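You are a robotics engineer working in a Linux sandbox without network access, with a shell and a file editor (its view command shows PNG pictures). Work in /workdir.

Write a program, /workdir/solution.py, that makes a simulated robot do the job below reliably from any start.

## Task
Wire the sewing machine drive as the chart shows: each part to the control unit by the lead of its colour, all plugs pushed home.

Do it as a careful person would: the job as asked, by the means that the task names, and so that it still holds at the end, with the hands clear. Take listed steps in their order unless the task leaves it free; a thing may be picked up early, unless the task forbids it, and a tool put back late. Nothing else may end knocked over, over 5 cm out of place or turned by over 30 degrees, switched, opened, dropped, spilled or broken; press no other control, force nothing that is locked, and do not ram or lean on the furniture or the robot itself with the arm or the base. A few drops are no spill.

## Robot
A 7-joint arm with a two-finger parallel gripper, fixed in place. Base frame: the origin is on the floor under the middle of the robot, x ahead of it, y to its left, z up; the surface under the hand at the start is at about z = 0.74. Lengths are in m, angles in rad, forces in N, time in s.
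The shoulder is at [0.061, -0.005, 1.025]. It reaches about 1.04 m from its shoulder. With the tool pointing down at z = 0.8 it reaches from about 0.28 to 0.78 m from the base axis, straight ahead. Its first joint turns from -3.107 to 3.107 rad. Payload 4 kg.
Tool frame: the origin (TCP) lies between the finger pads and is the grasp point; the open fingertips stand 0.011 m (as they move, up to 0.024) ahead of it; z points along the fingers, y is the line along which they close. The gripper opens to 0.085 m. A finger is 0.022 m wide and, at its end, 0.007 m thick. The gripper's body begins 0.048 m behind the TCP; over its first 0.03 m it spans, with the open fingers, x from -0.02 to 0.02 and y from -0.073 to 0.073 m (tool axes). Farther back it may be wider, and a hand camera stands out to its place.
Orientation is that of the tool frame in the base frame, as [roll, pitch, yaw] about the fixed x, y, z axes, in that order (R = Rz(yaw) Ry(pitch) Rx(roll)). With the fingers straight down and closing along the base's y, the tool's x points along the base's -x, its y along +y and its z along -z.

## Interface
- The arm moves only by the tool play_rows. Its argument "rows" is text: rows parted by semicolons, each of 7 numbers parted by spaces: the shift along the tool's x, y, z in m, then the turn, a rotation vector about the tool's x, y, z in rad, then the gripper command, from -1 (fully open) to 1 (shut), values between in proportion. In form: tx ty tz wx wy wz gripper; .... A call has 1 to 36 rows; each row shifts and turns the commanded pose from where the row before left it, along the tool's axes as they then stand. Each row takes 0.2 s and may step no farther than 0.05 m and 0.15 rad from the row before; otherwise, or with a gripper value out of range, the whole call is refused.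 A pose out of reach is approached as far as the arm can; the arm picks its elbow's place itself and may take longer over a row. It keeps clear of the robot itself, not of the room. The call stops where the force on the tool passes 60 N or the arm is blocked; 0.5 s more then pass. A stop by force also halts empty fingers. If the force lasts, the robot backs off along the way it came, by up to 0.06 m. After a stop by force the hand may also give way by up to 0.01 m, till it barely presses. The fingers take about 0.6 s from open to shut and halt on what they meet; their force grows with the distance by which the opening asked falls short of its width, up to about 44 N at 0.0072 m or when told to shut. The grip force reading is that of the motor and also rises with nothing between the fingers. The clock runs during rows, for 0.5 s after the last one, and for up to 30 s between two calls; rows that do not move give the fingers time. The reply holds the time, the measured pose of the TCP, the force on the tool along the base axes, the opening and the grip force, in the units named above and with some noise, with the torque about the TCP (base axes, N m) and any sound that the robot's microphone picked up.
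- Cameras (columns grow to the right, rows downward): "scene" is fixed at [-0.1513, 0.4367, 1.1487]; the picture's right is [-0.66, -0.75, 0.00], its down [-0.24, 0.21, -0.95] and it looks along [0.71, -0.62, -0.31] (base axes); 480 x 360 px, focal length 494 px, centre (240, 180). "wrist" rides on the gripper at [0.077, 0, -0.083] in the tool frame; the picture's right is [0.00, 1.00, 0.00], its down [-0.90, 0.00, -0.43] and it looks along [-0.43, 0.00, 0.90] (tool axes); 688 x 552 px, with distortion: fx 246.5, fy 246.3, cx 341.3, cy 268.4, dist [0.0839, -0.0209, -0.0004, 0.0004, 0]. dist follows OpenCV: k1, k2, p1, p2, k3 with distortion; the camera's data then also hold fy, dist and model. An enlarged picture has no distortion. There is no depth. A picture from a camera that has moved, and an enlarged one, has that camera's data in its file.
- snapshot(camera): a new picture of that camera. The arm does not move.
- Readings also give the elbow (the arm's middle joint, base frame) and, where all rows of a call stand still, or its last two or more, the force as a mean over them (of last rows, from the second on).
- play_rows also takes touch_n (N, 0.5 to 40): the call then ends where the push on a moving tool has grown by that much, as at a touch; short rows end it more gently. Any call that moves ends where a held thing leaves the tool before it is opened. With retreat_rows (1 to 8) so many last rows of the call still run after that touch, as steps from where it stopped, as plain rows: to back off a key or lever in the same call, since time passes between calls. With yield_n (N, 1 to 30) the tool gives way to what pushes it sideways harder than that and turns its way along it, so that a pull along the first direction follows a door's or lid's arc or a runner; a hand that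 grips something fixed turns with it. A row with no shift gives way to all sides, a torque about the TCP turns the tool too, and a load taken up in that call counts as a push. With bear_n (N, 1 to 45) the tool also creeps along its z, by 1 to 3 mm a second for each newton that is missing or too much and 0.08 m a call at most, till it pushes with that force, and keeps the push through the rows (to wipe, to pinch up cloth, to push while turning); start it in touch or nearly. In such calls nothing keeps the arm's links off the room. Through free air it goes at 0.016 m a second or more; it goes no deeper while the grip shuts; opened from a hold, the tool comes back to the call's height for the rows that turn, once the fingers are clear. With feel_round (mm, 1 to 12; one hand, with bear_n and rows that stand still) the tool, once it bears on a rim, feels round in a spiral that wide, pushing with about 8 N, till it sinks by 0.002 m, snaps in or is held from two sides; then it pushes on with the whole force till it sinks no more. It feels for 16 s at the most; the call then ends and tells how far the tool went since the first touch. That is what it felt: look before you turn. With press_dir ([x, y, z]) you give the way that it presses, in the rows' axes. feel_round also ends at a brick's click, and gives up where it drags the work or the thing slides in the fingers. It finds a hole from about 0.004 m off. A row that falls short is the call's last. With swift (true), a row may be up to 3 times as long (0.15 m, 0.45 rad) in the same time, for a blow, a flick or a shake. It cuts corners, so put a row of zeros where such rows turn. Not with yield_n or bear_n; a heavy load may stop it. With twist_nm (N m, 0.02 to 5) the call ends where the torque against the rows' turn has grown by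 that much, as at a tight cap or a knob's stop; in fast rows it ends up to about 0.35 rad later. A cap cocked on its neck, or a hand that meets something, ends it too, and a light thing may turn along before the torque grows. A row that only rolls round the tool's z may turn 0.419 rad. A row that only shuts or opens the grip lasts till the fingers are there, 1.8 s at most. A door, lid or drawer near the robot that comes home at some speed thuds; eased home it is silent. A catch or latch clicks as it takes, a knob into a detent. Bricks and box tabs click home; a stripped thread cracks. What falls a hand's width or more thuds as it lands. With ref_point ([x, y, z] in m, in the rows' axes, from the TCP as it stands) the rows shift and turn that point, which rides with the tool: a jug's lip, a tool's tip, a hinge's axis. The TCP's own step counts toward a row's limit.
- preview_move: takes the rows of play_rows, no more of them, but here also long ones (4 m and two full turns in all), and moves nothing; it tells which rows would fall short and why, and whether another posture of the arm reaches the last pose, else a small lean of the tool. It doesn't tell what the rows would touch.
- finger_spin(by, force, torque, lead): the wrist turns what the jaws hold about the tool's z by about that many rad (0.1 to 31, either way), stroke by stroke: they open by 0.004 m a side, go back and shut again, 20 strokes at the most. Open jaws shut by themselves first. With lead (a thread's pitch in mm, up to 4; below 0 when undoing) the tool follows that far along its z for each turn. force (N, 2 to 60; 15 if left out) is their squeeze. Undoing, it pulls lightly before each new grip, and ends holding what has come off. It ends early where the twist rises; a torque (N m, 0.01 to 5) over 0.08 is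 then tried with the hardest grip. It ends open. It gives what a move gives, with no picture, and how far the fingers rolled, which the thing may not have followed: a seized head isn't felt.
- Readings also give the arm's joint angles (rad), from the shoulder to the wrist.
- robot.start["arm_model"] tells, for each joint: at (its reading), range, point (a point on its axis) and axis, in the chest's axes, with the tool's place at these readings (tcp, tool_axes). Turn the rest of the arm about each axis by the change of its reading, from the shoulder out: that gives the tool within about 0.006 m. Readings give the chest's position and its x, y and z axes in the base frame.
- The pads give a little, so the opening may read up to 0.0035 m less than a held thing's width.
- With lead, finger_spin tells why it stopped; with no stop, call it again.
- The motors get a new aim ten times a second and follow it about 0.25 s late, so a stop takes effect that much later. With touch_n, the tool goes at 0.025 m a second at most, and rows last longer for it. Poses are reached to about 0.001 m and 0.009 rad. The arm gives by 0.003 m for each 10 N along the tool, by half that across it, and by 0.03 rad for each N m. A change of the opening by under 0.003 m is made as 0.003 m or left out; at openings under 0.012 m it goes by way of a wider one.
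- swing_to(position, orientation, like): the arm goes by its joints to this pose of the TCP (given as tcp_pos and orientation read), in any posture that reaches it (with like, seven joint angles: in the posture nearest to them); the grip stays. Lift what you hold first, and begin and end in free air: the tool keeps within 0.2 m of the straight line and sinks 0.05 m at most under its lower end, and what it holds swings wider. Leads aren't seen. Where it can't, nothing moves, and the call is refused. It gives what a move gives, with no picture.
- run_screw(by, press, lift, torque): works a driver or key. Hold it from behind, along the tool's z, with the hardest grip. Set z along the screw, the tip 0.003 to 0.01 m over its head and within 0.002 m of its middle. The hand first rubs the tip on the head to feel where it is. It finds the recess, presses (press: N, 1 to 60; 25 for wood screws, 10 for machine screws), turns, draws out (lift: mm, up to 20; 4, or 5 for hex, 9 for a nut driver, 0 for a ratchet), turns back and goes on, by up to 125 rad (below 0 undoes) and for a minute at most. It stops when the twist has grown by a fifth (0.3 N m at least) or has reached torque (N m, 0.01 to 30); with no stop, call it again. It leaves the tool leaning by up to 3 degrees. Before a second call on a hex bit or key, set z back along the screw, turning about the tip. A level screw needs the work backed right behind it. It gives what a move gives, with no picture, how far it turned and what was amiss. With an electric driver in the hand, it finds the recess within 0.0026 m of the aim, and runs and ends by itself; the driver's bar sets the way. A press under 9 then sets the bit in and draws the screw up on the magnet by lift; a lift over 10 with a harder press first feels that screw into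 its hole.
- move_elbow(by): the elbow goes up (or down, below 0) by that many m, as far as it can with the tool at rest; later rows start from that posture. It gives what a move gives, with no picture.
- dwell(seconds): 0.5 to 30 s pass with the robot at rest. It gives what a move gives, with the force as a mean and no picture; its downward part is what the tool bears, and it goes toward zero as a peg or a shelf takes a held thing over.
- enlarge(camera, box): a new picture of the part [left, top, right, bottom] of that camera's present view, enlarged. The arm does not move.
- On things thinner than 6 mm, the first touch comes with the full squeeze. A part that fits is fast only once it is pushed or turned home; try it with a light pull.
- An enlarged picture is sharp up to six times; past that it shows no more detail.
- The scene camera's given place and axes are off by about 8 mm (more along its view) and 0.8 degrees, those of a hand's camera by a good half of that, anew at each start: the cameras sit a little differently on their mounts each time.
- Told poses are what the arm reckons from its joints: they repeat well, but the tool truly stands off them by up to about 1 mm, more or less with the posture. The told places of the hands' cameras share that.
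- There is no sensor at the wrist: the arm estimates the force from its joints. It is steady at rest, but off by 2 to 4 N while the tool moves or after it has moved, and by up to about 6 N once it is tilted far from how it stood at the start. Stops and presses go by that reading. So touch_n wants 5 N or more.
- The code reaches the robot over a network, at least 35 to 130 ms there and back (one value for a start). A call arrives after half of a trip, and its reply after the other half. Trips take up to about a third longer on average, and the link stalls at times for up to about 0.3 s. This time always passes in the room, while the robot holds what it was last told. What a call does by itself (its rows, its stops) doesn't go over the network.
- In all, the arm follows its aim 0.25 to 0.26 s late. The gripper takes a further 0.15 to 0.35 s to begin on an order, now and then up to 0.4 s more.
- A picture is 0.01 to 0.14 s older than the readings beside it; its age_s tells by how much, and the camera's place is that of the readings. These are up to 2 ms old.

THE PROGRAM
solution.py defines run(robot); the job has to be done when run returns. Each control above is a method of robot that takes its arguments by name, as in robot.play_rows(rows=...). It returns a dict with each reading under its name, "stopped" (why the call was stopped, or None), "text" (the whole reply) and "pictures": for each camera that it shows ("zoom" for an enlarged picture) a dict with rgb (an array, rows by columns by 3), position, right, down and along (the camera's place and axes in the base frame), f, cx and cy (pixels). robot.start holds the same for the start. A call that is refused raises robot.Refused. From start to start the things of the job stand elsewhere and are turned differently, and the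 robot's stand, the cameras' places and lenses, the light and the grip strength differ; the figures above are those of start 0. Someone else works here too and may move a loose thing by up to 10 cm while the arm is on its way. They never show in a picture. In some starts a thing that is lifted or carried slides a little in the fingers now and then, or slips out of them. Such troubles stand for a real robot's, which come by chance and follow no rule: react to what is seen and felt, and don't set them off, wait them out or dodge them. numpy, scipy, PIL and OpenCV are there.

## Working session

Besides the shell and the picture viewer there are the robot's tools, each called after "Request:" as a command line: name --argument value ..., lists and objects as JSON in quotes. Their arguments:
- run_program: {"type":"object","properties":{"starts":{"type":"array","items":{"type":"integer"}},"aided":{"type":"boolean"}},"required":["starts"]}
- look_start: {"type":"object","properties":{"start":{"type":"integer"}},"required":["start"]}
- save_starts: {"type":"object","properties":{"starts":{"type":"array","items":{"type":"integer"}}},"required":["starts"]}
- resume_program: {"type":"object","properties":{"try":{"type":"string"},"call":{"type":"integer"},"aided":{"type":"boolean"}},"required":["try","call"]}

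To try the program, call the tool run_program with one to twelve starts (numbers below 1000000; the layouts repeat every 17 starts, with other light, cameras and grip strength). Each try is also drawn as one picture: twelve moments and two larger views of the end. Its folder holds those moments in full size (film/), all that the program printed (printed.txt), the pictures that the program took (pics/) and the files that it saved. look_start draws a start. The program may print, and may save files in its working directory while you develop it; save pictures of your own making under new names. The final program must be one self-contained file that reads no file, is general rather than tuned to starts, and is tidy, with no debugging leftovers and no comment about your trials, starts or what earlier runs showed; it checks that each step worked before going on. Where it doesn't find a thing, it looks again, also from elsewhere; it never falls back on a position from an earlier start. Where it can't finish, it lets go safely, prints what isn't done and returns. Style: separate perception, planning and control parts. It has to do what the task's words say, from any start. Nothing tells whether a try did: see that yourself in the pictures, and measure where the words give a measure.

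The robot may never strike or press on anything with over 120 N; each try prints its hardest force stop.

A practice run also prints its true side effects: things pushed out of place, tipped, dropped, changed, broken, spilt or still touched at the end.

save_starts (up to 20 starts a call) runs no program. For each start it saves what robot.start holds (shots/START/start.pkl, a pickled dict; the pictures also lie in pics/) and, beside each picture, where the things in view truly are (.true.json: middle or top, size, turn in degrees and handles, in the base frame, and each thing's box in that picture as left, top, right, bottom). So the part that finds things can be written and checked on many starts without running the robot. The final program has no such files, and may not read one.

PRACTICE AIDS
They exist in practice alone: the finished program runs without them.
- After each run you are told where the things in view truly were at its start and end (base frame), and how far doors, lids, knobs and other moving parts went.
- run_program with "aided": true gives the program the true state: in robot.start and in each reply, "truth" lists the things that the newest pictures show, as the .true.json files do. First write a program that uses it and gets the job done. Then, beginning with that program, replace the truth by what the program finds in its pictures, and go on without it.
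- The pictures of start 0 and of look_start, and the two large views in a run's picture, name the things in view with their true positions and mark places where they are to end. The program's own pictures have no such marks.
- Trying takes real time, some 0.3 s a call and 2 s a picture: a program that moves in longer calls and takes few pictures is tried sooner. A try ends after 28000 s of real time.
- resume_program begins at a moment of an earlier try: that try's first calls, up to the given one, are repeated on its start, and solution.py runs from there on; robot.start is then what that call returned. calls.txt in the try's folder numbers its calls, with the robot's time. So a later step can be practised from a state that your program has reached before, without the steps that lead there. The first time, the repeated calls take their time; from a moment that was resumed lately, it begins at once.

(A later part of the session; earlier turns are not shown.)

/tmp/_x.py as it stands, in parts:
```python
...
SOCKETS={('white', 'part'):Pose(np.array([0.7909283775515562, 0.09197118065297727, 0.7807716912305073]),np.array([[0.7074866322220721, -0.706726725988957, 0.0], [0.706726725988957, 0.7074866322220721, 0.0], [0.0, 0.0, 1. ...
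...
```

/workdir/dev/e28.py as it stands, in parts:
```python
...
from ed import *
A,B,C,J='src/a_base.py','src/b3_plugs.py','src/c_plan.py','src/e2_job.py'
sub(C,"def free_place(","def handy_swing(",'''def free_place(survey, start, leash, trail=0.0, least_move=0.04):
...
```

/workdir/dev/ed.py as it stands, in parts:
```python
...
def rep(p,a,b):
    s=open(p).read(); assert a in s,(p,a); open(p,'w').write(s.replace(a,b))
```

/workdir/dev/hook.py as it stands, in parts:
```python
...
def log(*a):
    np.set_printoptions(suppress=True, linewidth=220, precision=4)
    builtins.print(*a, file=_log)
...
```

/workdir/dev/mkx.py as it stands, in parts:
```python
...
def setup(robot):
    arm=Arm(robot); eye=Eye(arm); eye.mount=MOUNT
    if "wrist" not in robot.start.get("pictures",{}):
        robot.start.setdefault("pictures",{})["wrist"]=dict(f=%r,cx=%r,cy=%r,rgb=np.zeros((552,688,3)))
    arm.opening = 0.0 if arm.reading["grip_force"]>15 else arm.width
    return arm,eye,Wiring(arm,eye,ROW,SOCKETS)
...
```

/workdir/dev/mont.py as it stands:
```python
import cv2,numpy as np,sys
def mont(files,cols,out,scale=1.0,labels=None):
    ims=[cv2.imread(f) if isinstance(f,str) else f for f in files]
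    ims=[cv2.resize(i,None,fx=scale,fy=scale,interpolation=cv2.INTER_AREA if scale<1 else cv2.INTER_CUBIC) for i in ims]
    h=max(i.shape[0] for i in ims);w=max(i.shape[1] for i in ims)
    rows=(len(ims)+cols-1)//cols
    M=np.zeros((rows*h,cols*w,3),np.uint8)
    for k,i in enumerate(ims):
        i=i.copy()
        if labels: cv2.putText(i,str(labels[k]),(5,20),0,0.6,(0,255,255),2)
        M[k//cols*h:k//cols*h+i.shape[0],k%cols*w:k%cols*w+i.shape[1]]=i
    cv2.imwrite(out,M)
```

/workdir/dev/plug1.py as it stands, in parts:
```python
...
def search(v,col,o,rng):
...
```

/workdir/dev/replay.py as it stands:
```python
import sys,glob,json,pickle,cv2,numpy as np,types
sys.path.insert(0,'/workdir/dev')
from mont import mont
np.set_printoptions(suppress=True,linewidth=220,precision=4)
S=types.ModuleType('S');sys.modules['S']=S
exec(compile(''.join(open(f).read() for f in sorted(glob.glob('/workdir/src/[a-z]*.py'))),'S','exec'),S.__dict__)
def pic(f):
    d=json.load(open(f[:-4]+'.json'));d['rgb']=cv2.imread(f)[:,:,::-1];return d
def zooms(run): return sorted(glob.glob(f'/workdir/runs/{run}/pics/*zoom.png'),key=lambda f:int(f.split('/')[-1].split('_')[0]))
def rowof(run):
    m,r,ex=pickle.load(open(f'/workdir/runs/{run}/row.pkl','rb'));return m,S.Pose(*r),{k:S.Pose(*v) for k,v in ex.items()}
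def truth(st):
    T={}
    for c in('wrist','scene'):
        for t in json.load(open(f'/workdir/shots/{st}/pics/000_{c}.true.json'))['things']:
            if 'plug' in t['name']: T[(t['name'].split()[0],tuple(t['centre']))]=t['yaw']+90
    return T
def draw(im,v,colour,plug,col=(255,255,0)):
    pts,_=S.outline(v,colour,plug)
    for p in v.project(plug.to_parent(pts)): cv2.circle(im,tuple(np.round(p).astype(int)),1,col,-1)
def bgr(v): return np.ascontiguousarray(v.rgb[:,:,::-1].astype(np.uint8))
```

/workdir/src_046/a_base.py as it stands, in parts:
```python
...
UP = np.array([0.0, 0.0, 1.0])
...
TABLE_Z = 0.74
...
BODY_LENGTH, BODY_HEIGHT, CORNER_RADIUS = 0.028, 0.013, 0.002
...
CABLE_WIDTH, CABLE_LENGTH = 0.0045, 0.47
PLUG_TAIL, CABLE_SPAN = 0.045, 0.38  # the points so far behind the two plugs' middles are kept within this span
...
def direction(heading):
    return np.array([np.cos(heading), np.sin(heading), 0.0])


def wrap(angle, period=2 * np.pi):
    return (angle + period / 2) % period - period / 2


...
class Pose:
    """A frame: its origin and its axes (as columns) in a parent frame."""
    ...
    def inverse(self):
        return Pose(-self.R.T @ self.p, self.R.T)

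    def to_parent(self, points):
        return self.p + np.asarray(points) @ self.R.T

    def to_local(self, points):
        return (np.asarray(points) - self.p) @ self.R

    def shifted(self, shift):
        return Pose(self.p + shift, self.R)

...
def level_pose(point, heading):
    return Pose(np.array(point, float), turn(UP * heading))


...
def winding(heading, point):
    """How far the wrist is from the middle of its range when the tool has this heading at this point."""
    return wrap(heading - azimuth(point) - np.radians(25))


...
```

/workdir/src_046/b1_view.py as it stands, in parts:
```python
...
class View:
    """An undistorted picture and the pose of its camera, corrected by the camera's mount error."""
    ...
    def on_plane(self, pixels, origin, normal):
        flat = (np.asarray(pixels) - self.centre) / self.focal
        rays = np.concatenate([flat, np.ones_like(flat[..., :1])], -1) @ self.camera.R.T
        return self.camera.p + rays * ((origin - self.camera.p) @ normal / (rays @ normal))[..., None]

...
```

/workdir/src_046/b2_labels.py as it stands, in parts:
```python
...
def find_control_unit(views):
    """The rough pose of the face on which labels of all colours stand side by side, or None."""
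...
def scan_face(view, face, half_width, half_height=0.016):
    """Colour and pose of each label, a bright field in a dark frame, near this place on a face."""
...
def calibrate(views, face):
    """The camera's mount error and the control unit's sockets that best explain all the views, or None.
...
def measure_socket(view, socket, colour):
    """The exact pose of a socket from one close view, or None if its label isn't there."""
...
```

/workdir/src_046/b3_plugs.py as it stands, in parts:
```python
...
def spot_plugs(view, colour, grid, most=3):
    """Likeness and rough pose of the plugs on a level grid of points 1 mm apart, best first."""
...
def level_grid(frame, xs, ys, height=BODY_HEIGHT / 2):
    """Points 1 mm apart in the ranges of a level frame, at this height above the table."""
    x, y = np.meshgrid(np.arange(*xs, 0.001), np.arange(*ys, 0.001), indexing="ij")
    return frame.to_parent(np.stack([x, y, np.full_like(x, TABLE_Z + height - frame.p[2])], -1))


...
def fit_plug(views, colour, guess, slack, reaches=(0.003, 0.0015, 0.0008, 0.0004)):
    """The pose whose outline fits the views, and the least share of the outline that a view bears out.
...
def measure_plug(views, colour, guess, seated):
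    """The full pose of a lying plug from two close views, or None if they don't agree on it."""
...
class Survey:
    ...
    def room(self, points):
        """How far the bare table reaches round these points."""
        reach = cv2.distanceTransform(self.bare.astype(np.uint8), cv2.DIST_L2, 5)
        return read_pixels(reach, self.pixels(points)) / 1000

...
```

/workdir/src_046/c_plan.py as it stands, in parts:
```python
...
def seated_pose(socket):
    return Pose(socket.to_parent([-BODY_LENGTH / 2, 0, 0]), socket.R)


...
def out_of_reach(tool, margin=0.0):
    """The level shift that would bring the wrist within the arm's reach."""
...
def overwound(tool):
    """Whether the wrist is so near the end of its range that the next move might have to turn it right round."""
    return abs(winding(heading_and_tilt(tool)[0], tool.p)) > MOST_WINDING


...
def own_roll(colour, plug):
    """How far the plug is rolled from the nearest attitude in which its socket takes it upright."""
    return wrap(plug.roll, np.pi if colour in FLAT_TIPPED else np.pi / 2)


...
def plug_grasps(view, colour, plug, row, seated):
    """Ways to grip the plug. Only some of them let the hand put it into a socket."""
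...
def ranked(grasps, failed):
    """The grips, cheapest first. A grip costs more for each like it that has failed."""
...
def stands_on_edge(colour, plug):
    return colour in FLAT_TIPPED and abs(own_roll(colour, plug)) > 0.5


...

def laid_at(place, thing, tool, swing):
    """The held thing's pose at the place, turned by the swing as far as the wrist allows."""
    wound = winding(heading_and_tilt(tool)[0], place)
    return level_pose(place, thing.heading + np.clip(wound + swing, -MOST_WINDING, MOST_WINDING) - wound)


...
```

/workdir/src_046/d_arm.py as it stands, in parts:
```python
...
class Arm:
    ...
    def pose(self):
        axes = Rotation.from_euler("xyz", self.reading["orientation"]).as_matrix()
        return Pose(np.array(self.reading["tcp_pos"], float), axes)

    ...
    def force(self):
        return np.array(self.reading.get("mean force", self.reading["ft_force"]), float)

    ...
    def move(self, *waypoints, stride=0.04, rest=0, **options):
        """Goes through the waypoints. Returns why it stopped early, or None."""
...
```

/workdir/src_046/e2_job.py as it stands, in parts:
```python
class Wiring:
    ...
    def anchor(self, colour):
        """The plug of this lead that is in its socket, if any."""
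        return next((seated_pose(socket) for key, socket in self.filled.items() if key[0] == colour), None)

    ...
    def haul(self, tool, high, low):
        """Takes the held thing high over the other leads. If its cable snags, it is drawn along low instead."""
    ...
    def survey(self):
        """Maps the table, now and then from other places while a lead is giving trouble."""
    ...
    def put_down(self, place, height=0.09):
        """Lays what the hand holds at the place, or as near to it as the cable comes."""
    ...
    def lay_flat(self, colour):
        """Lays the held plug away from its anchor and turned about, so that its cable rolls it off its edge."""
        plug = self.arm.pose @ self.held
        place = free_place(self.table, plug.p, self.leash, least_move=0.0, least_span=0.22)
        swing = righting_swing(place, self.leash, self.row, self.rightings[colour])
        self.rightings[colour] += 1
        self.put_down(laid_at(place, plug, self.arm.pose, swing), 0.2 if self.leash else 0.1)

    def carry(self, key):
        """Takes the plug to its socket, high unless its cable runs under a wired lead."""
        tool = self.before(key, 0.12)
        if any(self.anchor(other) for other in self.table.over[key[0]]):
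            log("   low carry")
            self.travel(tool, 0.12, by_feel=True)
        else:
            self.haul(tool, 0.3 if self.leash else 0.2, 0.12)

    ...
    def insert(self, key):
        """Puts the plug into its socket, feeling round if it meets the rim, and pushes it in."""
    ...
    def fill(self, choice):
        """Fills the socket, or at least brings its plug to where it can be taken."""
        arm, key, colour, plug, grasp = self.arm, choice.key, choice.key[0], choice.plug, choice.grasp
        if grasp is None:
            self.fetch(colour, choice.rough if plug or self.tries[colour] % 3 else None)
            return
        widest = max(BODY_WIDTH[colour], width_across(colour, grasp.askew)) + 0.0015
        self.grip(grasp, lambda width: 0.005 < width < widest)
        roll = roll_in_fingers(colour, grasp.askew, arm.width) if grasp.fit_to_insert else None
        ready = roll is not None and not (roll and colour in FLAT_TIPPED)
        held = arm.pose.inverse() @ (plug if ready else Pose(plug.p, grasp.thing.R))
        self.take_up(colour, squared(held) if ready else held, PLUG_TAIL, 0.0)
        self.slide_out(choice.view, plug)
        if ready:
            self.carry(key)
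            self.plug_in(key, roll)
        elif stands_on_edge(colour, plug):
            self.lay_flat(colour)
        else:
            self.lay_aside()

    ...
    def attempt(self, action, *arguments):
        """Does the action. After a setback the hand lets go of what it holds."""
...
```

```bash
cd /workdir; cat > dev/mkrow.py <<'E'
# rebuilds row.pkl of a run of the clean file from its pictures
from replay import *
S.log=lambda *a:None
for run in sys.argv[1:]:
    fs=zooms(run); z=np.zeros(6)
    face=S.find_control_unit([S.View(pic(f),z) for f in fs[:2]])
    mount,unit=S.calibrate([S.View(pic(f),z) for f in fs[2:10]],face)
    mid=np.mean([s.p for s in unit.values()],0); row=S.level_pose([*mid[:2],S.TABLE_Z],unit['red'].heading)
    rough={(c,'unit'):s for c,s in unit.items()}
    for f,side in zip(fs[10:12],(0.26,-0.27)):
        fc=S.Pose(row.to_parent([0,side,S.SOCKET_HEIGHT]),row.R)
        for c,l in S.scan_face(S.View(pic(f),mount),fc,0.17):
            if abs(row.to_local(l.p)[1])>0.12: rough.setdefault((c,'part'),l)
    ex={}
    for f,(k,s) in zip(fs[12:22],sorted(rough.items(),key=lambda i:row.to_local(i[1].p)[1])):
        ex[k]=S.measure_socket(S.View(pic(f),mount),s,k[0])
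    print(run,mount,len(rough),[k for k,v in ex.items() if v is None])
    pickle.dump((mount,(row.p,row.R),{k:(v.p,v.R) for k,v in ex.items()}),open(f'/workdir/runs/{run}/row.pkl','wb'))
E
cd dev; python mkrow.py 047_start113 047_start115
cat > t50.py <<'E'
from replay import *
S.log=lambda *a:None; S.keep=S.log
run='047_start113'; m,row,ex=rowof(run); fs=zooms(run)
filled={k:v for k,v in ex.items() if k!=('green','part')}
seated=[S.seated_pose(s) for s in filled.values()]
fo=[json.load(open(f[:-4]+'.json')) for f in fs]
sv=[i for i,d in enumerate(fo) if abs(d['f']-fo[22]['f'])<30 and d['position'][2]>1.0]
i=150; tiles=[]
while i<len(fs)-12:
    if i in sv and i+1 not in sv and i+2 not in sv:
        vs=[S.View(pic(f),m) for f in fs[i+1:i+3]]
        c=vs[0].on_plane(np.array([344,276.]),np.array([0,0,0.746]),S.UP)
        g=S.level_grid(S.level_pose(c,0),(-0.035,0.035),(-0.035,0.035)); r=S.spot_plugs(vs[0],'green',g)
        if r and r[0][0]>1:
            p=S.fit_plug([vs[0]],'green',r[0][1],[0.01,0.01,0.0005,0.05,0.05,0.3])[0]; p=S.level_pose(p.p,p.heading)
            p=S.measure_plug(vs,'green',p,seated)
            if p is not None:
                gs=S.ranked(S.plug_grasps(vs[0],'green',p,row,seated),[])
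                print(i,fs[i+1].split('/')[-1][:4],(row.to_local(p.p)*1000).round(),'head %.0f'%np.degrees(S.wrap(p.heading-row.heading)),'wind %.0f'%np.degrees(S.winding(p.heading,p.p)),'pitch %.0f roll %.0f'%(np.degrees(np.arcsin(p.R[2,0])),np.degrees(S.own_roll('green',p))),[(round(g.cost),g.fit_to_insert,round(np.degrees(g.askew))) for g in gs[:2]])
                tiles.append(cv2.resize(cv2.imread(fs[i-2]),(320,256)) if False else None)
    i+=1
print([ (k,(row.to_local(v.p)*1000).round()[1]) for k,v in ex.items() if k[0]=='green'])
E
python t50.py
```

```text
047_start113 [-0.0043 -0.0018  0.0037  0.0008 -0.0125  0.007 ] 10 []
047_start115 [ 0.0029  0.003   0.0072 -0.0034 -0.0068  0.0025] 10 []
166 760_ [-95. 211.   9.] head -71 wind -104 pitch 0 roll -63 [(136, np.False_, -63), (136, np.False_, -63)]
174 791_ [-135.  147.   10.] head -36 wind -62 pitch -0 roll -60 [(108, np.True_, -38), (110, np.False_, -60)]
179 815_ [ -85. -107.    9.] head -54 wind -55 pitch -12 roll 1 [(297, np.False_, -10), (297, np.False_, -10)]
186 844_ [ -38. -249.    8.] head -30 wind -22 pitch -8 roll -0 [(130, np.False_, 0), (136, np.False_, 0)]
193 874_ [-155.   78.    9.] head -7 wind -25 pitch 0 roll -44 [(355, np.False_, -44), (355, np.False_, -44)]
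203 921_ [-156.   81.   10.] head -28 wind -46 pitch 1 roll -38 [(400, np.False_, -38), (400, np.False_, -38)]
210 949_ [-175.   16.    9.] head 5 wind -5 pitch 0 roll -41 [(60, np.True_, -41), (65, np.True_, -41)]
215 972_ [-240. -122.   10.] head 79 wind 87 pitch 0 roll 58 [(118, np.False_, 58), (118, np.False_, 58)]
221 994_ [-277. -125.    8.] head 108 wind 119 pitch 0 roll -75 [(134, np.False_, -86), (134, np.False_, -86)]
226 1018 [-211.  -81.    7.] head 163 wind 165 pitch 1 roll -90 [(126, False, -90), (126, False, -90)]
231 1042 [-208. -117.    9.] head 30 wind 36 pitch 0 roll -72 [(122, np.False_, -72), (122, np.False_, -72)]
236 1066 [-188. -125.   10.] head -5 wind 1 pitch 0 roll -66 [(109, np.True_, -44), (117, np.True_, -44)]
242 1090 [-199.  -93.   11.] head -76 wind -73 pitch -7 roll -69 [(110, np.False_, -69), (110, np.False_, -69)]
247 1115 [-233. -190.   10.] head -26 wind -12 pitch -0 roll -66 [(114, np.True_, -44), (114, np.True_, -44)]
252 1141 [-232. -199.    9.] head -28 wind -13 pitch -0 roll -65 [(110, np.False_, -65), (110, np.False_, -65)]
257 1166 [-160. -202.   10.] head 23 wind 34 pitch 0 roll -65 [(118, np.False_, -65), (118, np.False_, -65)]
263 1193 [ -96. -177.   11.] head 67 wind 72 pitch -6 roll -61 [(111, np.False_, -61), (118, np.False_, -61)]
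268 1216 [-125. -210.   10.] head 115 wind 124 pitch 2 roll -51 [(231, np.False_, -51), (231, np.False_, -51)]
275 1247 [-192.  -38.   12.] head 43 wind 39 pitch 12 roll -59 [(231, np.False_, -59), (231, np.False_, -59)]
282 1277 [-163.  124.    9.] head -79 wind -103 pitch 0 roll -25 [(106, np.True_, -14), (120, np.True_, -14)]
288 1303 [-128.  172.    9.] head -107 wind -136 pitch 0 roll -28 [(34, np.True_, -17), (42, np.True_, -17)]
293 1327 [-168.  178.   16.] head -87 wind -118 pitch 13 roll -45 [(62, np.True_, -45), (69, np.True_, -23)]
298 1353 [-203.  239.    9.] head -65 wind -104 pitch 0 roll -38 [(59, np.True_, -27), (60, np.True_, -38)]
303 1375 [-167.  241.    9.] head -67 wind -105 pitch 0 roll -27 [(35, np.True_, -16), (42, np.True_, -16)]
309 1401 [-131.  271.    9.] head -93 wind -133 pitch 0 roll -27 [(32, np.True_, -16), (41, np.True_, -16)]
[(('green', 'unit'), np.float64(84.0)), (('green', 'part'), np.float64(335.0))]
```

```bash
cd /workdir/dev; sed -e "s/047_start113/047_start115/; s/('green','part')/('yellow','unit')/; s/'green'/'yellow'/g; s/^i=150/i=120/" t50.py > t51.py; python t51.py | cut -c1-150 | head -14; cd ..; for s in 113 115; do grep enlarge runs/047_start$s/calls.txt | awk '{printf "%d:%s ", NR-1, $1}' | tr ' ' '\n' | awk -F: -v s=$s '(s==113 && ($1==226||$1==282||$1==288||$1==303)) || (s==115 && $1>=150 && $1<=200 && $1%5==0)' | tr '\n' ' '; echo; done
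```

```text
124 576_ [-175. -199.    6.] head -108 wind -97 pitch 3 roll -90 [(772, np.False_, -68), (774, np.False_, 68)]
139 640_ [-221.  -65.    7.] head -117 wind -118 pitch 1 roll -90 [(110, np.False_, -90), (110, np.False_, -90)]
144 665_ [-207.  -86.   11.] head -133 wind -133 pitch -12 roll 76 [(110, np.False_, 76), (110, np.False_, 76)]
151 694_ [-168.  -88.   10.] head -129 wind -131 pitch -4 roll 45 [(60, np.True_, 45), (65, np.True_, 45)]
157 719_ [-150. -171.    6.] head -100 wind -94 pitch 1 roll -90 [(257, np.False_, -90), (257, np.False_, -90)]
164 750_ [-227.  -50.    8.] head 170 wind 166 pitch -1 roll -23 [(79, np.True_, -34), (84, np.True_, -34)]
172 793_ [-108. -170.    7.] head -23 wind -19 pitch 1 roll -89 [(112, np.False_, -89), (112, np.False_, -89)]
177 818_ [-203. -322.   11.] head 130 wind 152 pitch -9 roll 72 [(123, np.False_, 72), (123, np.False_, 72)]
188 865_ [-101. -263.   22.] head 51 wind 62 pitch 29 roll 70 [(243, np.False_, 70), (243, np.False_, 70)]
195 885_ [-101. -262.   22.] head 51 wind 62 pitch 29 roll 70 [(240, np.False_, 70), (240, np.False_, 70)]
202 906_ [-101. -262.   22.] head 51 wind 62 pitch 29 roll 70 [(243, np.False_, 70), (243, np.False_, 70)]
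209 926_ [-101. -262.   20.] head 50 wind 62 pitch 23 roll -5 [(128, np.True_, -5), (151, np.True_, -5)]
217 948_ [-101. -263.   22.] head 51 wind 62 pitch 29 roll 70 [(240, np.False_, 70), (240, np.False_, 70)]
224 969_ [-101. -262.   22.] head 51 wind 62 pitch 29 roll 70 [(249, np.False_, 70), (249, np.False_, 70)]
226:953 282:1207 288:1233 303:1304 
150:638 155:660 160:673 165:697 170:732 175:757 180:779 185:800 190:812 195:826 200:842 
```

```bash
cd /workdir; cat > dev/t52.py <<'E'
import glob,re,numpy as np
rows=[]
for f in sorted(glob.glob('/workdir/runs/0[2-4]*/log.txt')):
    ms=[];g=None
    for l in open(f):
        if l.startswith('STEP'): ms=[];g=None
        m=re.match(r'\s+measure (\w+) \[.*?\] \[(.*?)\] \[(.*?)\]',l)
        if m: ms.append((m[1],list(map(float,m[2].split())),list(map(float,m[3].split()))))
        if 'cable trail' in l: ms=[]
        m=re.match(r'\s+grasp cost (\d+) direct (\w+) open (\d+) tilt \[(.*?)\]',l)
        if m: g=(m[2]=='True',list(map(float,m[4].split())),int(m[3]))
        m=re.match(r'\s+width (\S+)',l)
        if m and g and len(ms)==1 and ms[0][0] in('green','yellow') and g[0]:
            r=(ms[0][2][0]+90)%180-90
            rows.append((r,g[1][0],r-g[1][0],float(m[1]),ms[0][1][2]*1000-740)); g=None
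a=np.array(rows); print(len(a))
for lo,hi in((0,3),(3,8),(8,13),(13,18),(18,24),(24,30),(30,38),(38,50)):
    s=a[(abs(a[:,2])>=lo)&(abs(a[:,2])<hi)]
    print(lo,hi,len(s),np.sort(s[:,3])[np.unique(np.linspace(0,len(s)-1,22).astype(int))] if len(s) else '')
E
python dev/t52.py | tr -s ' \n' ' ' | sed 's/\] /]\n/g'; python - <<'E'
import glob,re,collections
# how long do flat plugs stay on edge
c=collections.Counter()
for f in sorted(glob.glob('/workdir/runs/0[34]*/log.txt')):
    n=collections.Counter();col=None
    for l in open(f):
        m=re.match(r'\s+measure (green|yellow) \[.*?\] \[(.*?)\] \[(.*?)\]',l)
        if m and abs((float(m[3].split()[0])+90)%180-90)>29: n[m[1]]+=1
    for k in('green','yellow'): c[n[k]]+=1
print(sorted(c.items()))
E
```

```text
245 0 3 202 [ 3.3 15.9 15.9 15.9 16. 16. 16. 16. 16. 16. 16. 16. 16. 16. 16. 16.1 16.1 16.1 16.1 16.1 16.1 16.8]
3 8 12 [ 3.6 15.9 16. 16. 16. 16.1 16.1 16.1 16.3 16.4 16.5 16.5]
8 13 11 [15.8 16. 16. 16. 16. 16. 16. 16.1 16.4 16.5 16.6]
13 18 4 [16. 16.1 16.3 16.4]
18 24 4 [16. 16.1 16.3 16.8]
24 30 1 [16.5]
30 38 2 [20.3 20.7]
38 50 9 [13.1 13.2 14. 19.9 20. 20.4 20.4 20.4 20.7]
[(0, 81), (1, 4), (2, 5), (3, 5), (4, 3), (5, 1), (6, 1), (7, 2), (10, 1), (11, 1), (14, 1), (15, 1)]
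```

```bash
cd /workdir; python - <<'E'
import pickle
s=pickle.load(open('/workdir/shots/6/start.pkl','rb'))
d={k:s[k] for k in ('arm_model',)}
open('/workdir/dev/x11.py','w').write('''def run(robot):
    arm, eye, w = setup(robot)
    robot.start.update({k: v for k, v in pickle.loads(START).items() if k not in robot.start})
    for key in SOCKETS:
        if key not in OPEN:
            w.filled[key] = SOCKETS[key]; w.home[key] = 0.0003
    while w.waiting and w.steps < STEPS:
        w.attempt(w.step); w.steps += 1
    print(w.steps, "steps; open:", [k for k in SOCKETS if k not in w.home])

START=%r
'''%pickle.dumps(d))
E
python dev/mkx.py 047_start113 dev/x11.py "OPEN=[('green','part')]" "STEPS=4"; grep -n "TIP_\|tip" src/b2_labels.py | head -5
```

```text
(no output)
```

Request:
resume_program --try "047_start113" --call 1233

```text
start 113: the program ran to its end; ended at 2582 s after 106 calls; force stops 0; side effects: none; picture: runs/048_start113/film.png
truly, at the start (base frame, m): green lead middle [0.679, -0.014, 0.743]; green plug middle [0.601, 0.104, 0.747], turned 24.0 degrees; green plug middle [0.64, 0.121, 0.746], turned 26.0 degrees; blue lead middle [0.531, 0.177, 0.743]; blue plug middle [0.407, 0.198, 0.746], turned 72.0 degrees; blue plug middle [0.422, 0.241, 0.746], turned 72.0 degrees; yellow lead middle [0.359, 0.335, 0.743]; yellow plug middle [0.484, 0.268, 0.746], turned -108.0 degrees; yellow plug middle [0.499, 0.312, 0.746], turned -108.0 degrees; white lead middle [0.381, 0.504, 0.743]; white plug middle [0.474, 0.41, 0.746], turned -141.0 degrees; white plug middle [0.502, 0.428, 0.746], turned -145.0 degrees; red lead middle [0.668, 0.149, 0.743]; red plug middle [0.565, 0.243, 0.746], turned 38.0 degrees;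 red plug middle [0.601, 0.271, 0.746], turned 38.0 degrees
truly, at the end (base frame, m): green lead middle [0.371, 0.393, 0.758]; green plug middle [0.312, 0.44, 0.755], turned 104.0 degrees; green plug middle [0.534, 0.399, 0.782], turned -46.0 degrees; blue lead middle [0.394, 0.4, 0.762]; blue plug middle [0.463, 0.471, 0.782], turned -46.0 degrees; blue plug middle [0.564, 0.37, 0.782], turned -47.0 degrees; yellow lead middle [0.654, 0.238, 0.766]; yellow plug middle [0.718, 0.216, 0.782], turned -45.0 degrees; yellow plug middle [0.594, 0.34, 0.782], turned -44.0 degrees; white lead middle [0.658, 0.117, 0.76]; white plug middle [0.851, 0.081, 0.782], turned -47.0 degrees; white plug middle [0.623, 0.309, 0.782], turned -44.0 degrees; red lead middle [0.635, 0.139, 0.758]; red plug middle [0.787, 0.144, 0.782], turned -47.0 degrees; red plug middle [0.652, 0.279, 0.781], turned -45.0 degrees
Setback: stopped in row 11: the force on the tool changed by as much as was asked
Setback: stopped in row 12: the force on the tool changed by as much as was asked
4 steps; open: [('green', 'part')]
```

```bash
cd /workdir; grep -v '\[pic' runs/048_start113/log.txt | cut -c1-170 | grep -v "order\|map"; cd dev; python - <<'E'
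from replay import *
fs=zooms('048_start113'); print(len(fs))
ims=[cv2.resize(cv2.imread(f),(344,276)) for f in [fs[i] for i in (2,3,4,5,6,8,9,10,13,14,15,16)]]
cv2.imwrite('m1.png',np.vstack([np.hstack(ims[i:i+4]) for i in (0,4,8)]))
E
```

```text
survey t=2394 g[(-129,170,-108)] [0.579, 0.763, -1.082, 1.286, -2.482, -1.463, -0.819]
STEP ('green', 'part')
   measure green [0.34 0.95] [0.3906 0.3799 0.7486] [-28.   -0.4 -62. ]
   costs 34
   grasp cost 34 direct True open 29 tilt [-11. -15.   0.] down [0. 1. 4.] [-0.2  0.6  2. ]
   width 13.2
   put down at [-172.  177.    6.] -86 roll 0
survey t=2435 g[(-172,170,-87)] [-0.152, 1.04, -0.974, 0.56, -2.334, -1.745, 0.475]
STEP ('green', 'part')
   measure green [0.49 0.72 0.73 0.71 0.78 0.73 0.83 0.83] [0.3588 0.3498 0.7536] [-46.2 -18.5 -43. ]
   costs 73
   grasp cost 73 direct True open 30 tilt [-23. -28.  -0.] down [ 0. -0. -0.] [ 0.1 -0.   0.1]
   width 16.8
   slide -0.03
     stop: stopped in row 7: the force on the tool changed by as much as was aske ; ([0.995, 0.881, -0.424, 1.077, -2.536, -1.82, -2.054], [0.3375, 0.3862, 0.9468], [-2.7
   low carry
     stop: stopped in row 11: the force on the tool changed by as much as was ask ; ([0.824, 0.723, -0.712, 1.703, -2.194, -0.986, -1.51], [0.2932, 0.4593, 0.864], [-3.03
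   SETBACK stopped in row 11: the force on the tool changed by as much as was asked; the commanded pose now lies on the row's line, as far along as the tool got 
   put down at [-133.  291.    6.] -18 roll 0
     stop: stopped in row 6: the force on the tool changed by as much as was aske ; 
survey t=2489 g[(-162,246,-32)] [-0.161, 1.049, -1.038, 0.56, -2.279, -1.763, 0.457]
STEP ('green', 'part')
   measure green [0.52 0.42 0.25 0.3  0.58 0.44 0.54 0.41] [0.3134 0.409  0.7549] [ 60.2 -20.8  13.4]
   costs 185
   grasp cost 185 direct False open 23 tilt [-11. -29.  -0.] down [1. 2. 3.] [-0.8  0.1  1.4]
   width 16.4
   slide -0.03
     stop: stopped in row 7: the force on the tool changed by as much as was aske ; 
   put down at [-167.  310.    6.] -122 roll 0
     stop: stopped in row 5: the force on the tool changed by as much as was aske ; ([1.0, 0.649, -0.606, 1.885, -2.04, -1.093, -1.97], [0.2907, 0.4016, 0.8767], [-2.916,
   low carry
     stop: stopped in row 15: the force on the tool changed by as much as was ask ; ([1.152, 1.101, -0.335, 1.058, -2.609, -1.55, -2.883], [0.2777, 0.4564, 0.7937], [3.11
     stop: stopped in row 6: the force on the tool changed by as much as was aske ; 
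survey t=2542 g[(-171,228,-73)] [-0.274, 1.045, -1.002, 0.557, -2.309, -1.756, 0.59]
STEP ('green', 'part')
   measure green [0.96 0.96] [0.321  0.3896 0.7481] [-19.2  -0.2 -27.6]
   costs 136
   grasp cost 136 direct True open 28 tilt [-11. -15.  -0.] down [-1.  1.  4.] [-0.5  0.4  2. ]
   width 16.0
   slide 0.04
   low carry
     stop: stopped in row 12: the force on the tool changed by as much as was ask ; ([0.733, 0.737, -0.789, 1.747, -2.147, -0.909, -1.421], [0.2929, 0.4634, 0.8582], [-3.
   SETBACK stopped in row 12: the force on the tool changed by as much as was asked; the commanded pose now lies on the row's line, as far along as the tool got 
   put down at [-132.  297.    6.] -12 roll 0
22
```

View /workdir/dev/m1.png

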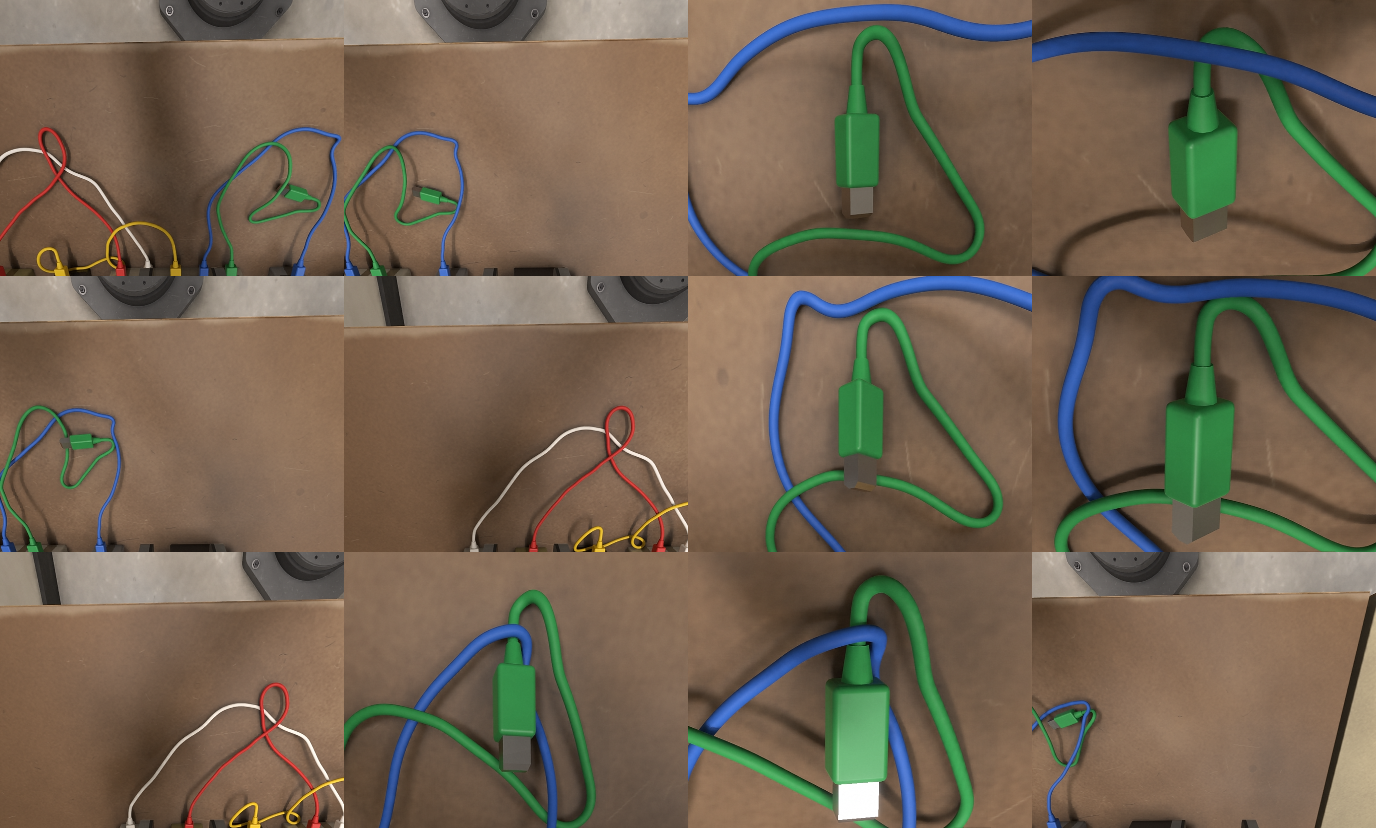

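```bash
cd /workdir; cat > dev/t53.py <<'E'
import glob,re,numpy as np
for f in sorted(glob.glob('/workdir/runs/0[34]*/log.txt')):
    ms=[];g=None;seq={'green':[],'yellow':[]};col=None
    for l in open(f):
        if l.startswith('STEP'): ms=[];g=None;col=re.findall(r"'(\w+)'",l)[0];cab=False
        if col not in seq: continue
        m=re.match(r'\s+measure (\w+) \[.*?\] \[(.*?)\] \[(.*?)\]',l)
        if m: ms.append(list(map(float,m[3].split())))
        if 'cable trail' in l: cab=True; seq[col].append('C')
        m=re.match(r'\s+grasp cost (\d+) direct (\w+) open (\d+) tilt \[(.*?)\]',l)
        if m: g=m[2][0]
        m=re.match(r'\s+width (\S+)',l)
        if m and ms and not cab: seq[col].append('%.0f%s%.0f'%((ms[-1][0]+90)%180-90,g,float(m[1])))
        if 'pushed' in l: seq[col].append('|')
    for c,s in seq.items():
        if sum(bool(re.match(r'-?[3-9]\d|.*13$',x)) for x in s)>=2: print(f.split('/')[3],c[0],' '.join(s))
E
python dev/t53.py | cut -c1-260
```

```text
033_start51 y -90F13 31T16 |
034_start58 g -90F13 -59F19 -44T20 -23T16 |
035_start65 y C 0T16 | C C -52F13 -90F13 0T16 |
039_start67 y C C 68F13 -73F13
039_start68 g -0T16 | -90F13 -47T16 |
039_start69 g C -90F13 -32T16 | C -67T13 0T16 |
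039_start70 g -0T16 | C -88F13 65F18 C 47T20 -0T16 |
039_start74 y 0T16 | 90F14 C 75F13 61F13 80F13 C 78F13 67T13 70F13 67T20 0T16 |
041_start77 y 45F20 0T16 | 58T21 11T17 | C C C 35T16 | C C C C C C C C C C C C C C 0T16 | C C C C C C C C C C C C C C 80F13 74F13 C -62F7 C
041_start78 y -0T16 | 89F13 89F13 C C 1T16 |
041_start84 g C 0F13 -41T16 | C -51T20 -89F13 -1F16 0F16 3F16 -1F16 0T16 |
044_start101 g C 88F13 -0F16 C 74F13 69F13 C C 23F13 C 50T21 90F13 89F13 90F13 -0T16 | 88F13 -0T16 |
044_start90 g C -74F13 -87F13 0T16 | 76F13 13T16 |
044_start95 g C C -31T17 | C 90F13 -90F13 -81F13 -89F13 -74F13 -77F13 -78F13 -89F13 -62F13 C -55T14 70F13 -6T16 |
044_start97 y C 0T16 | 90F13 90F13 84F13 85F13 52T20 -51T20 -16F16 66F16 11T16 |
044_start99 y C C -80F14 -77F13 0F16 15F13 -74F13 -57T20 6T16 | -8T16 |
048_start113 g -28T13 -46T17 60F16 -19T16
```

```bash
cd /workdir; grep -n -i -A14 "def .*\(right\|flat\|roll\|edge\)" src_025/e2_job.py src_027/e2_job.py | cut -d/ -f2- | cut -c1-170 | head -50; grep -h "put down" runs/0[0-2]*/log.txt | grep -o "roll -\?[0-9]*" | sort | uniq -c | sort -rn | head -8; head -c 1500 dev/x4.py
```

```text
e2_job.py:93:    def look_in_hand(self, key, roll):
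e2_job.py-94-        """Brings what is known of the held plug up to date, from two looks on the last stretch to the socket."""
e2_job.py-95-        looks = []
e2_job.py-96-        for distance in (0.12, 0.06):
e2_job.py-97-            self.travel(self.before(key, distance), 0, rest=2, by_feel=True)
e2_job.py-98-            view = self.eye.look_at(box_corners(self.arm.pose @ self.held, [0.031, 0.012, 0.008]))
e2_job.py-99-            looks.append((view, self.arm.pose))
e2_job.py-100-        held = measure_held_plug(looks, key[0], self.held, roll)
e2_job.py-101-        if held is None:
e2_job.py-102-            raise Setback("the plug isn't in the fingers as it should be")
e2_job.py-103-        self.held = held
e2_job.py-104-
e2_job.py-105-    # ---- handling
e2_job.py-106-
e2_job.py-107-    def choose(self, grasps, most_cost):
--
e2_job.py:141:    def put_down(self, colour, height=0.09, span=CABLE_SPAN, least_move=0.04, roll=0.0):
e2_job.py-142-        """Lays what the hand holds in a free place, tipped by the roll. If the cable snags, it is laid down there."""
e2_job.py-143-        arm, anchor = self.arm, self.anchor(colour)
e2_job.py-144-        place = free_place(self.table, arm.pose @ self.held, anchor, span - 0.05, least_move)
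e2_job.py-145-        opening = arm.width + 0.008
e2_job.py-146-        tool = kept_clear(off_table(place.rolled(roll) @ self.held.inverse(), opening), opening, self.row, 0.008)
e2_job.py-147-        log("   put down at", (self.row.to_local(place.p) * 1000).round(), round(np.degrees(wrap(place.heading - self.row.heading))))
e2_job.py-148-        try:
e2_job.py-149-            self.travel(tool.shifted(UP * 0.025), height, anchor=anchor, span=span, by_feel=True)
e2_job.py-150-        except Setback:
e2_job.py-151-            below = Pose(np.append(arm.pose.p[:2], tool.p[2]), arm.pose.R)
e2_job.py-152-            tool = kept_clear(off_table(below, opening), opening, self.row, 0.008)
e2_job.py-153-        arm.move(tool, stride=0.005, touch_n=6)
e2_job.py-154-        self.release(opening)
e2_job.py-155-
--
e2_job.py:113:    def look_in_hand(self, key, roll):
e2_job.py-114-        """Brings what is known of the held plug up to date, from two looks on the last stretch to the socket."""
e2_job.py-115-        looks = []
e2_job.py-116-        for distance in (0.12, 0.06):
e2_job.py-117-            self.travel(self.before(key, distance), 0, rest=2, by_feel=True)
e2_job.py-118-            view = self.eye.look_at(box_corners(self.arm.pose @ self.held, [0.031, 0.012, 0.008]))
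e2_job.py-119-            looks.append((view, self.arm.pose))
e2_job.py-120-        held = measure_held_plug(looks, key[0], self.held, roll)
e2_job.py-121-        if held is None:
e2_job.py-122-            raise Setback("the plug isn't in the fingers as it should be")
e2_job.py-123-        self.held = held
e2_job.py-124-
e2_job.py-125-    # ---- handling
e2_job.py-126-
e2_job.py-127-    def choose(self, grasps, most_cost):
--
e2_job.py:182:    def lay_aside(self, roll=0.0, least_move=0.04):
e2_job.py-183-        """Lays the held plug in a free place near by, with the hand tipped by the roll."""
     36 roll 0
     23 roll 54
     17 roll -54
      1 roll 45
def run(robot):
    arm, eye, w = setup(robot)
    for key in SOCKETS:
        if key != GOAL:
            w.filled[key] = SOCKETS[key]; w.home[key] = 0.0005
    w.survey()
    rough = w.table.plugs[GOAL[0]][0]
    for way in WAYS:
        plug, view = w.look_at_plug(GOAL[0], rough)
        if plug is None: break
        rough = level_pose(plug.p, plug.heading)
        if way == 0 or abs(own_roll("yellow", plug)) < 0.5: break
        across = way * direction(plug.heading + np.pi / 2)
        axes = tool_axes(plug.heading)
        def at(x, z):
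            return Pose(np.append(plug.p[:2], TABLE_Z) + (x - 13.5) / 1000 * across + (0.024 + z / 1000) * UP, axes)
        arm.opening = 0.0
        w.travel(at(-4, 35), 0.09)
        arm.arrive(at(-4, 10))
        f0 = arm.force
        for part in ([(-2, 10.5), (0, 11.5), (2, 12.8), (4, 14.1), (6, 15.2), (8, 16)], [(10, 16.5), (12, 16.7), (14, 16.6), (16, 16.2), (18, 15.6)], [(20, 14.8), (22, 14), (24, 13.3), (26, 13)]):
            log("roll", way, arm.move(*[at(*t) for t in part], rest=2), (arm.pose.p - at(*part[-1]).p) * 1000, arm.force - f0)
            eye.look_at(box_corners(rough.shifted(0.01 * across), [0.035, 0.03, 0.01]))
        arm.move(arm.pose.shifted(0.008 * UP), stride=0.002, rest=1)
        eye.look_at(box_corners(rough.shifted(0.01 * across), [0.035, 0.03, 0.01]))
        arm.move(arm.pose.shifted(0.05 * UP))
        arm.opening = 0.03
        rough = rough.shifted(0.014 * across)
```

```bash
cd /workdir; cat > dev/states.py <<'E'
# on-edge moments of dev runs: call number of the survey's last picture, and the sockets still open
import sys,re
for run in sys.argv[1:]:
    calls=[int(l.split()[0]) for l in open(f'/workdir/runs/{run}/calls.txt') if 'enlarge' in l]
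    filled=[];out=[];pic=0
    for l in open(f'/workdir/runs/{run}/log.txt'):
        m=re.search(r'\[pic (\d+)',l)
        if m: pic=int(m[1])
        if l.startswith('STEP'): key=tuple(re.findall(r"'(\w+)'",l)); at=calls[pic]; ms=None
        m=re.match(r'\s+measure (\w+) \[.*?\] \[(.*?)\] \[(.*?)\]',l)
        if m: ms=(float(m[3].split()[0])+90)%180-90
        if 'cable trail' in l: ms=None
        m=re.match(r'\s+width (\S+)',l)
        if m and ms is not None and key[0] in('green','yellow') and 12.5<float(m[1])<14:
            out.append('%d:%s%.0f[%s]'%(at,key[0][0],ms,' '.join(c[0]+e[0] for c in('green','blue','yellow','white','red') for e in('unit','part') if (c,e) not in filled)))
        m=re.search(r"RESULT \('(\w+)', '(\w+)'\) (\S+)",l)
        if m and m[3]!='None': filled.append((m[1],m[2]))
    print(run,*out[:9])
E
python dev/states.py 044_start95 044_start97 044_start99 044_start101 039_start74 041_start78 044_start90 039_start70 034_start58 | cut -c1-330
```

```text
044_start95 499:g90[gu bu bp] 521:g-90[gu bu bp] 547:g-81[gu bu bp] 569:g-89[gu bu bp] 591:g-74[gu bu bp] 614:g-77[gu bu bp] 640:g-78[gu bu bp] 744:g-89[gu] 768:g-62[gu]
044_start97 498:y90[yu] 520:y90[yu] 545:y84[yu] 571:y85[yu]
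044_start99 520:y-77[yu yp] 582:y15[yu yp] 616:y-74[yu yp]
044_start101 284:g88[gu gp bu bp yu yp] 562:g74[gu gp] 588:g69[gu gp] 686:g23[gu gp] 766:g90[gu gp] 800:g89[gu gp] 831:g90[gu gp] 909:g88[gp]
039_start74 492:y75[bu bp yu] 516:y61[bu bp yu] 539:y80[bu bp yu] 591:y78[bu bp yu] 724:y67[yu] 746:y70[yu]
041_start78 678:y89[yu] 705:y89[yu]
044_start90 350:g-74[gu gp bu bp yu yp] 381:g-87[gu gp bu bp yu yp] 445:g76[gp bu bp yu yp]
039_start70 213:g-88[gp bu bp yu yp wu wp ru rp]
034_start58 10:g-90[gu gp bu bp yu yp wu wp ru rp]
```

```bash
cd /workdir; python - <<'E'
import sys; sys.path.insert(0,'dev')
from ed import *
rep('src/c_plan.py','def laid_at(place, thing, tool, swing):','''def stretched_place(survey, anchor, held, plug):
    """A pose on the table for the held plug, pointing away from its anchor with the cable almost straight."""
    root = anchor.to_parent([-PLUG_TAIL, 0, TABLE_Z + BODY_HEIGHT / 2 - anchor.p[2]])

    def cost(place):
        depth = survey.row.to_local(place.p)[0]
        tool = place.shifted(0.04 * place.R[:, 0]) @ held.inverse()
        excesses = [(6, 0.035 - survey.room(place.p[None, None]).item()), (10, depth + 0.12),
                    (10, survey.edge + 0.08 - depth), (30, np.linalg.norm(out_of_reach(tool, 0.01))),
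                    (1, overwound(tool))]
        return 0.3 * np.linalg.norm(place.p - plug.p) + sum(weight * max(excess, 0) for weight, excess in excesses)

    headings = anchor.heading + np.radians(np.arange(95, 266, 2.5))
    return min((level_pose(root + (CABLE_LENGTH - 0.04) * direction(heading), heading) for heading in headings), key=cost)


def laid_at(place, thing, tool, swing):''')
rep('src/e2_job.py','    def carry(self, key):','''    def straighten(self, colour):
        """Draws the cable straight from its anchor and lays it down, so that its kinks no longer hold the plug on edge."""
        arm = self.arm
        place = stretched_place(self.table, self.anchor(colour), self.held, arm.pose @ self.held)
        tool, way = place.shifted(0.04 * UP) @ self.held.inverse(), place.R[:, 0]
        with suppress(Setback):
            self.haul(tool.shifted(-0.06 * way), 0.2, 0.08)
            self.leash = None
            reason = arm.move(tool.shifted(0.09 * way), stride=0.005, rest=2, touch_n=6)
            log("   stretched %.3f" % ((arm.pose.p - tool.p) @ way), arm.force.round(), bool(reason))
            arm.move(arm.pose.shifted(-0.015 * way))
            place = place.shifted(min(0.02, (arm.pose.p - tool.p) @ way) * way)
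        self.put_down(place, 0.0)

    def carry(self, key):''')
rep('src/e2_job.py','''        elif stands_on_edge(colour, plug):
            self.lay_flat(colour)''','''        elif stands_on_edge(colour, plug) and self.leash:
            self.straighten(colour)
        elif stands_on_edge(colour, plug):
            self.lay_flat(colour)''')
E
python dev/mkx.py 044_start97 dev/x11.py "OPEN=[('yellow','unit')]" "STEPS=3"; sed -n '/^def read_pixels/,/^$/p' src/b1_view.py
```

```text
def read_pixels(layer, places):
    rows = places.reshape(-1, places.shape[-2], 2).astype(np.float32)
    parts = [cv2.remap(layer, rows[first:first + 30000], None, cv2.INTER_LINEAR, borderMode=cv2.BORDER_REPLICATE)
             for first in range(0, len(rows), 30000)]
    return np.concatenate(parts).reshape(places.shape[:-1] + layer.shape[2:])
```

Request:
resume_program --try "044_start97" --call 498

```text
start 97: the program ran to its end; ended at 1150 s after 77 calls; force stops 0; side effects: none; picture: runs/049_start97/film.png
truly, at the start (base frame, m): green lead middle [0.432, -0.32, 0.743]; green plug middle [0.4, -0.18, 0.746], turned 7.0 degrees; green plug middle [0.419, -0.186, 0.746], turned 16.0 degrees; blue lead middle [0.281, -0.334, 0.742]; blue plug middle [0.304, -0.194, 0.746], turned -19.0 degrees; blue plug middle [0.348, -0.208, 0.746], turned -19.0 degrees; yellow lead middle [0.432, 0.045, 0.743]; yellow plug middle [0.356, -0.074, 0.746], turned 160.0 degrees; yellow plug middle [0.398, -0.094, 0.746], turned 156.0 degrees; white lead middle [0.432, 0.139, 0.745]; white plug middle [0.482, 0.01, 0.747], turned -148.0 degrees; white plug middle [0.517, 0.026, 0.747], turned -153.0 degrees; red lead middle [0.498, -0.227, 0.743]; red plug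 middle [0.503, -0.09, 0.746], turned -6.0 degrees; red plug middle [0.549, -0.094, 0.746], turned -14.0 degrees
truly, at the end (base frame, m): green lead middle [0.463, 0.116, 0.767]; green plug middle [0.56, 0.004, 0.782], turned -91.0 degrees; green plug middle [0.56, 0.255, 0.782], turned 90.0 degrees; blue lead middle [0.43, 0.026, 0.765]; blue plug middle [0.561, 0.105, 0.782], turned -90.0 degrees; yellow lead middle [0.439, -0.067, 0.771]; yellow plug middle [0.347, 0.147, 0.75], turned 101.0 degrees; white lead middle [0.478, -0.285, 0.765]; white plug middle [0.559, -0.445, 0.782], turned -90.0 degrees; red lead middle [0.453, -0.269, 0.762]; red plug middle [0.559, -0.355, 0.782], turned -91.0 degrees
3 steps; open: [('yellow', 'unit')]
```

```bash
cd /workdir; cat > dev/edgeview.py <<'E'
# log brief and montage (mid survey view, close view from above) of an on-edge experiment
from replay import *
import re
run=sys.argv[1]; fs=zooms(run); L=open(f'/workdir/runs/{run}/log.txt').read().split('\n'); off=len(fs)-sum('[pic' in l for l in L)
idx=[];pic=0
for l in L:
    m=re.search(r'\[pic (\d+)',l)
    if m: pic=int(m[1])+off; continue
    if l.startswith('STEP'): idx.append(pic); print()
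    elif re.match(r'\s+(measure|width|stretch|put|SETB|low|cable|RESULT|UNH|hairpin)',l): print(re.sub(r'\[0\.\d+ [^\]]*\]','',re.sub(' +',' ',l))[:60],end=';')
T=[]
for i in idx[:4]:
    ms=cv2.resize(cv2.imread(f'/workdir/runs/{run}/map%02d.png'%len(T)),(650,200))
    T.append(np.hstack([ms]+[cv2.resize(cv2.imread(fs[min(j,len(fs)-1)]),(250,200)) for j in (i+1,i+2)]))
cv2.imwrite('/workdir/dev/m1.png',np.vstack(T))
E
cd dev; python edgeview.py 049_start97
```

```text
 measure yellow  [ 0.3934 -0.1492 0.7474] [ 89.7 -2. 130.6]; width 13.2; stretched 0.025 [ 1. -3. 1.] True; put down at [-227. 232. 6.] 113 roll 0;
 measure yellow   [90.1 5.7 85. ]; width 13.2; stretched 0.029 [-0. -4. 2.] True; put down at [-174. 256. 6.] 105 roll 0;
 measure yellow   [90. 11.4 82.8]; width 12.7; stretched 0.027 [ 1. -2. 1.] True; put down at [-228. 234. 6.] 113 roll 0;
```

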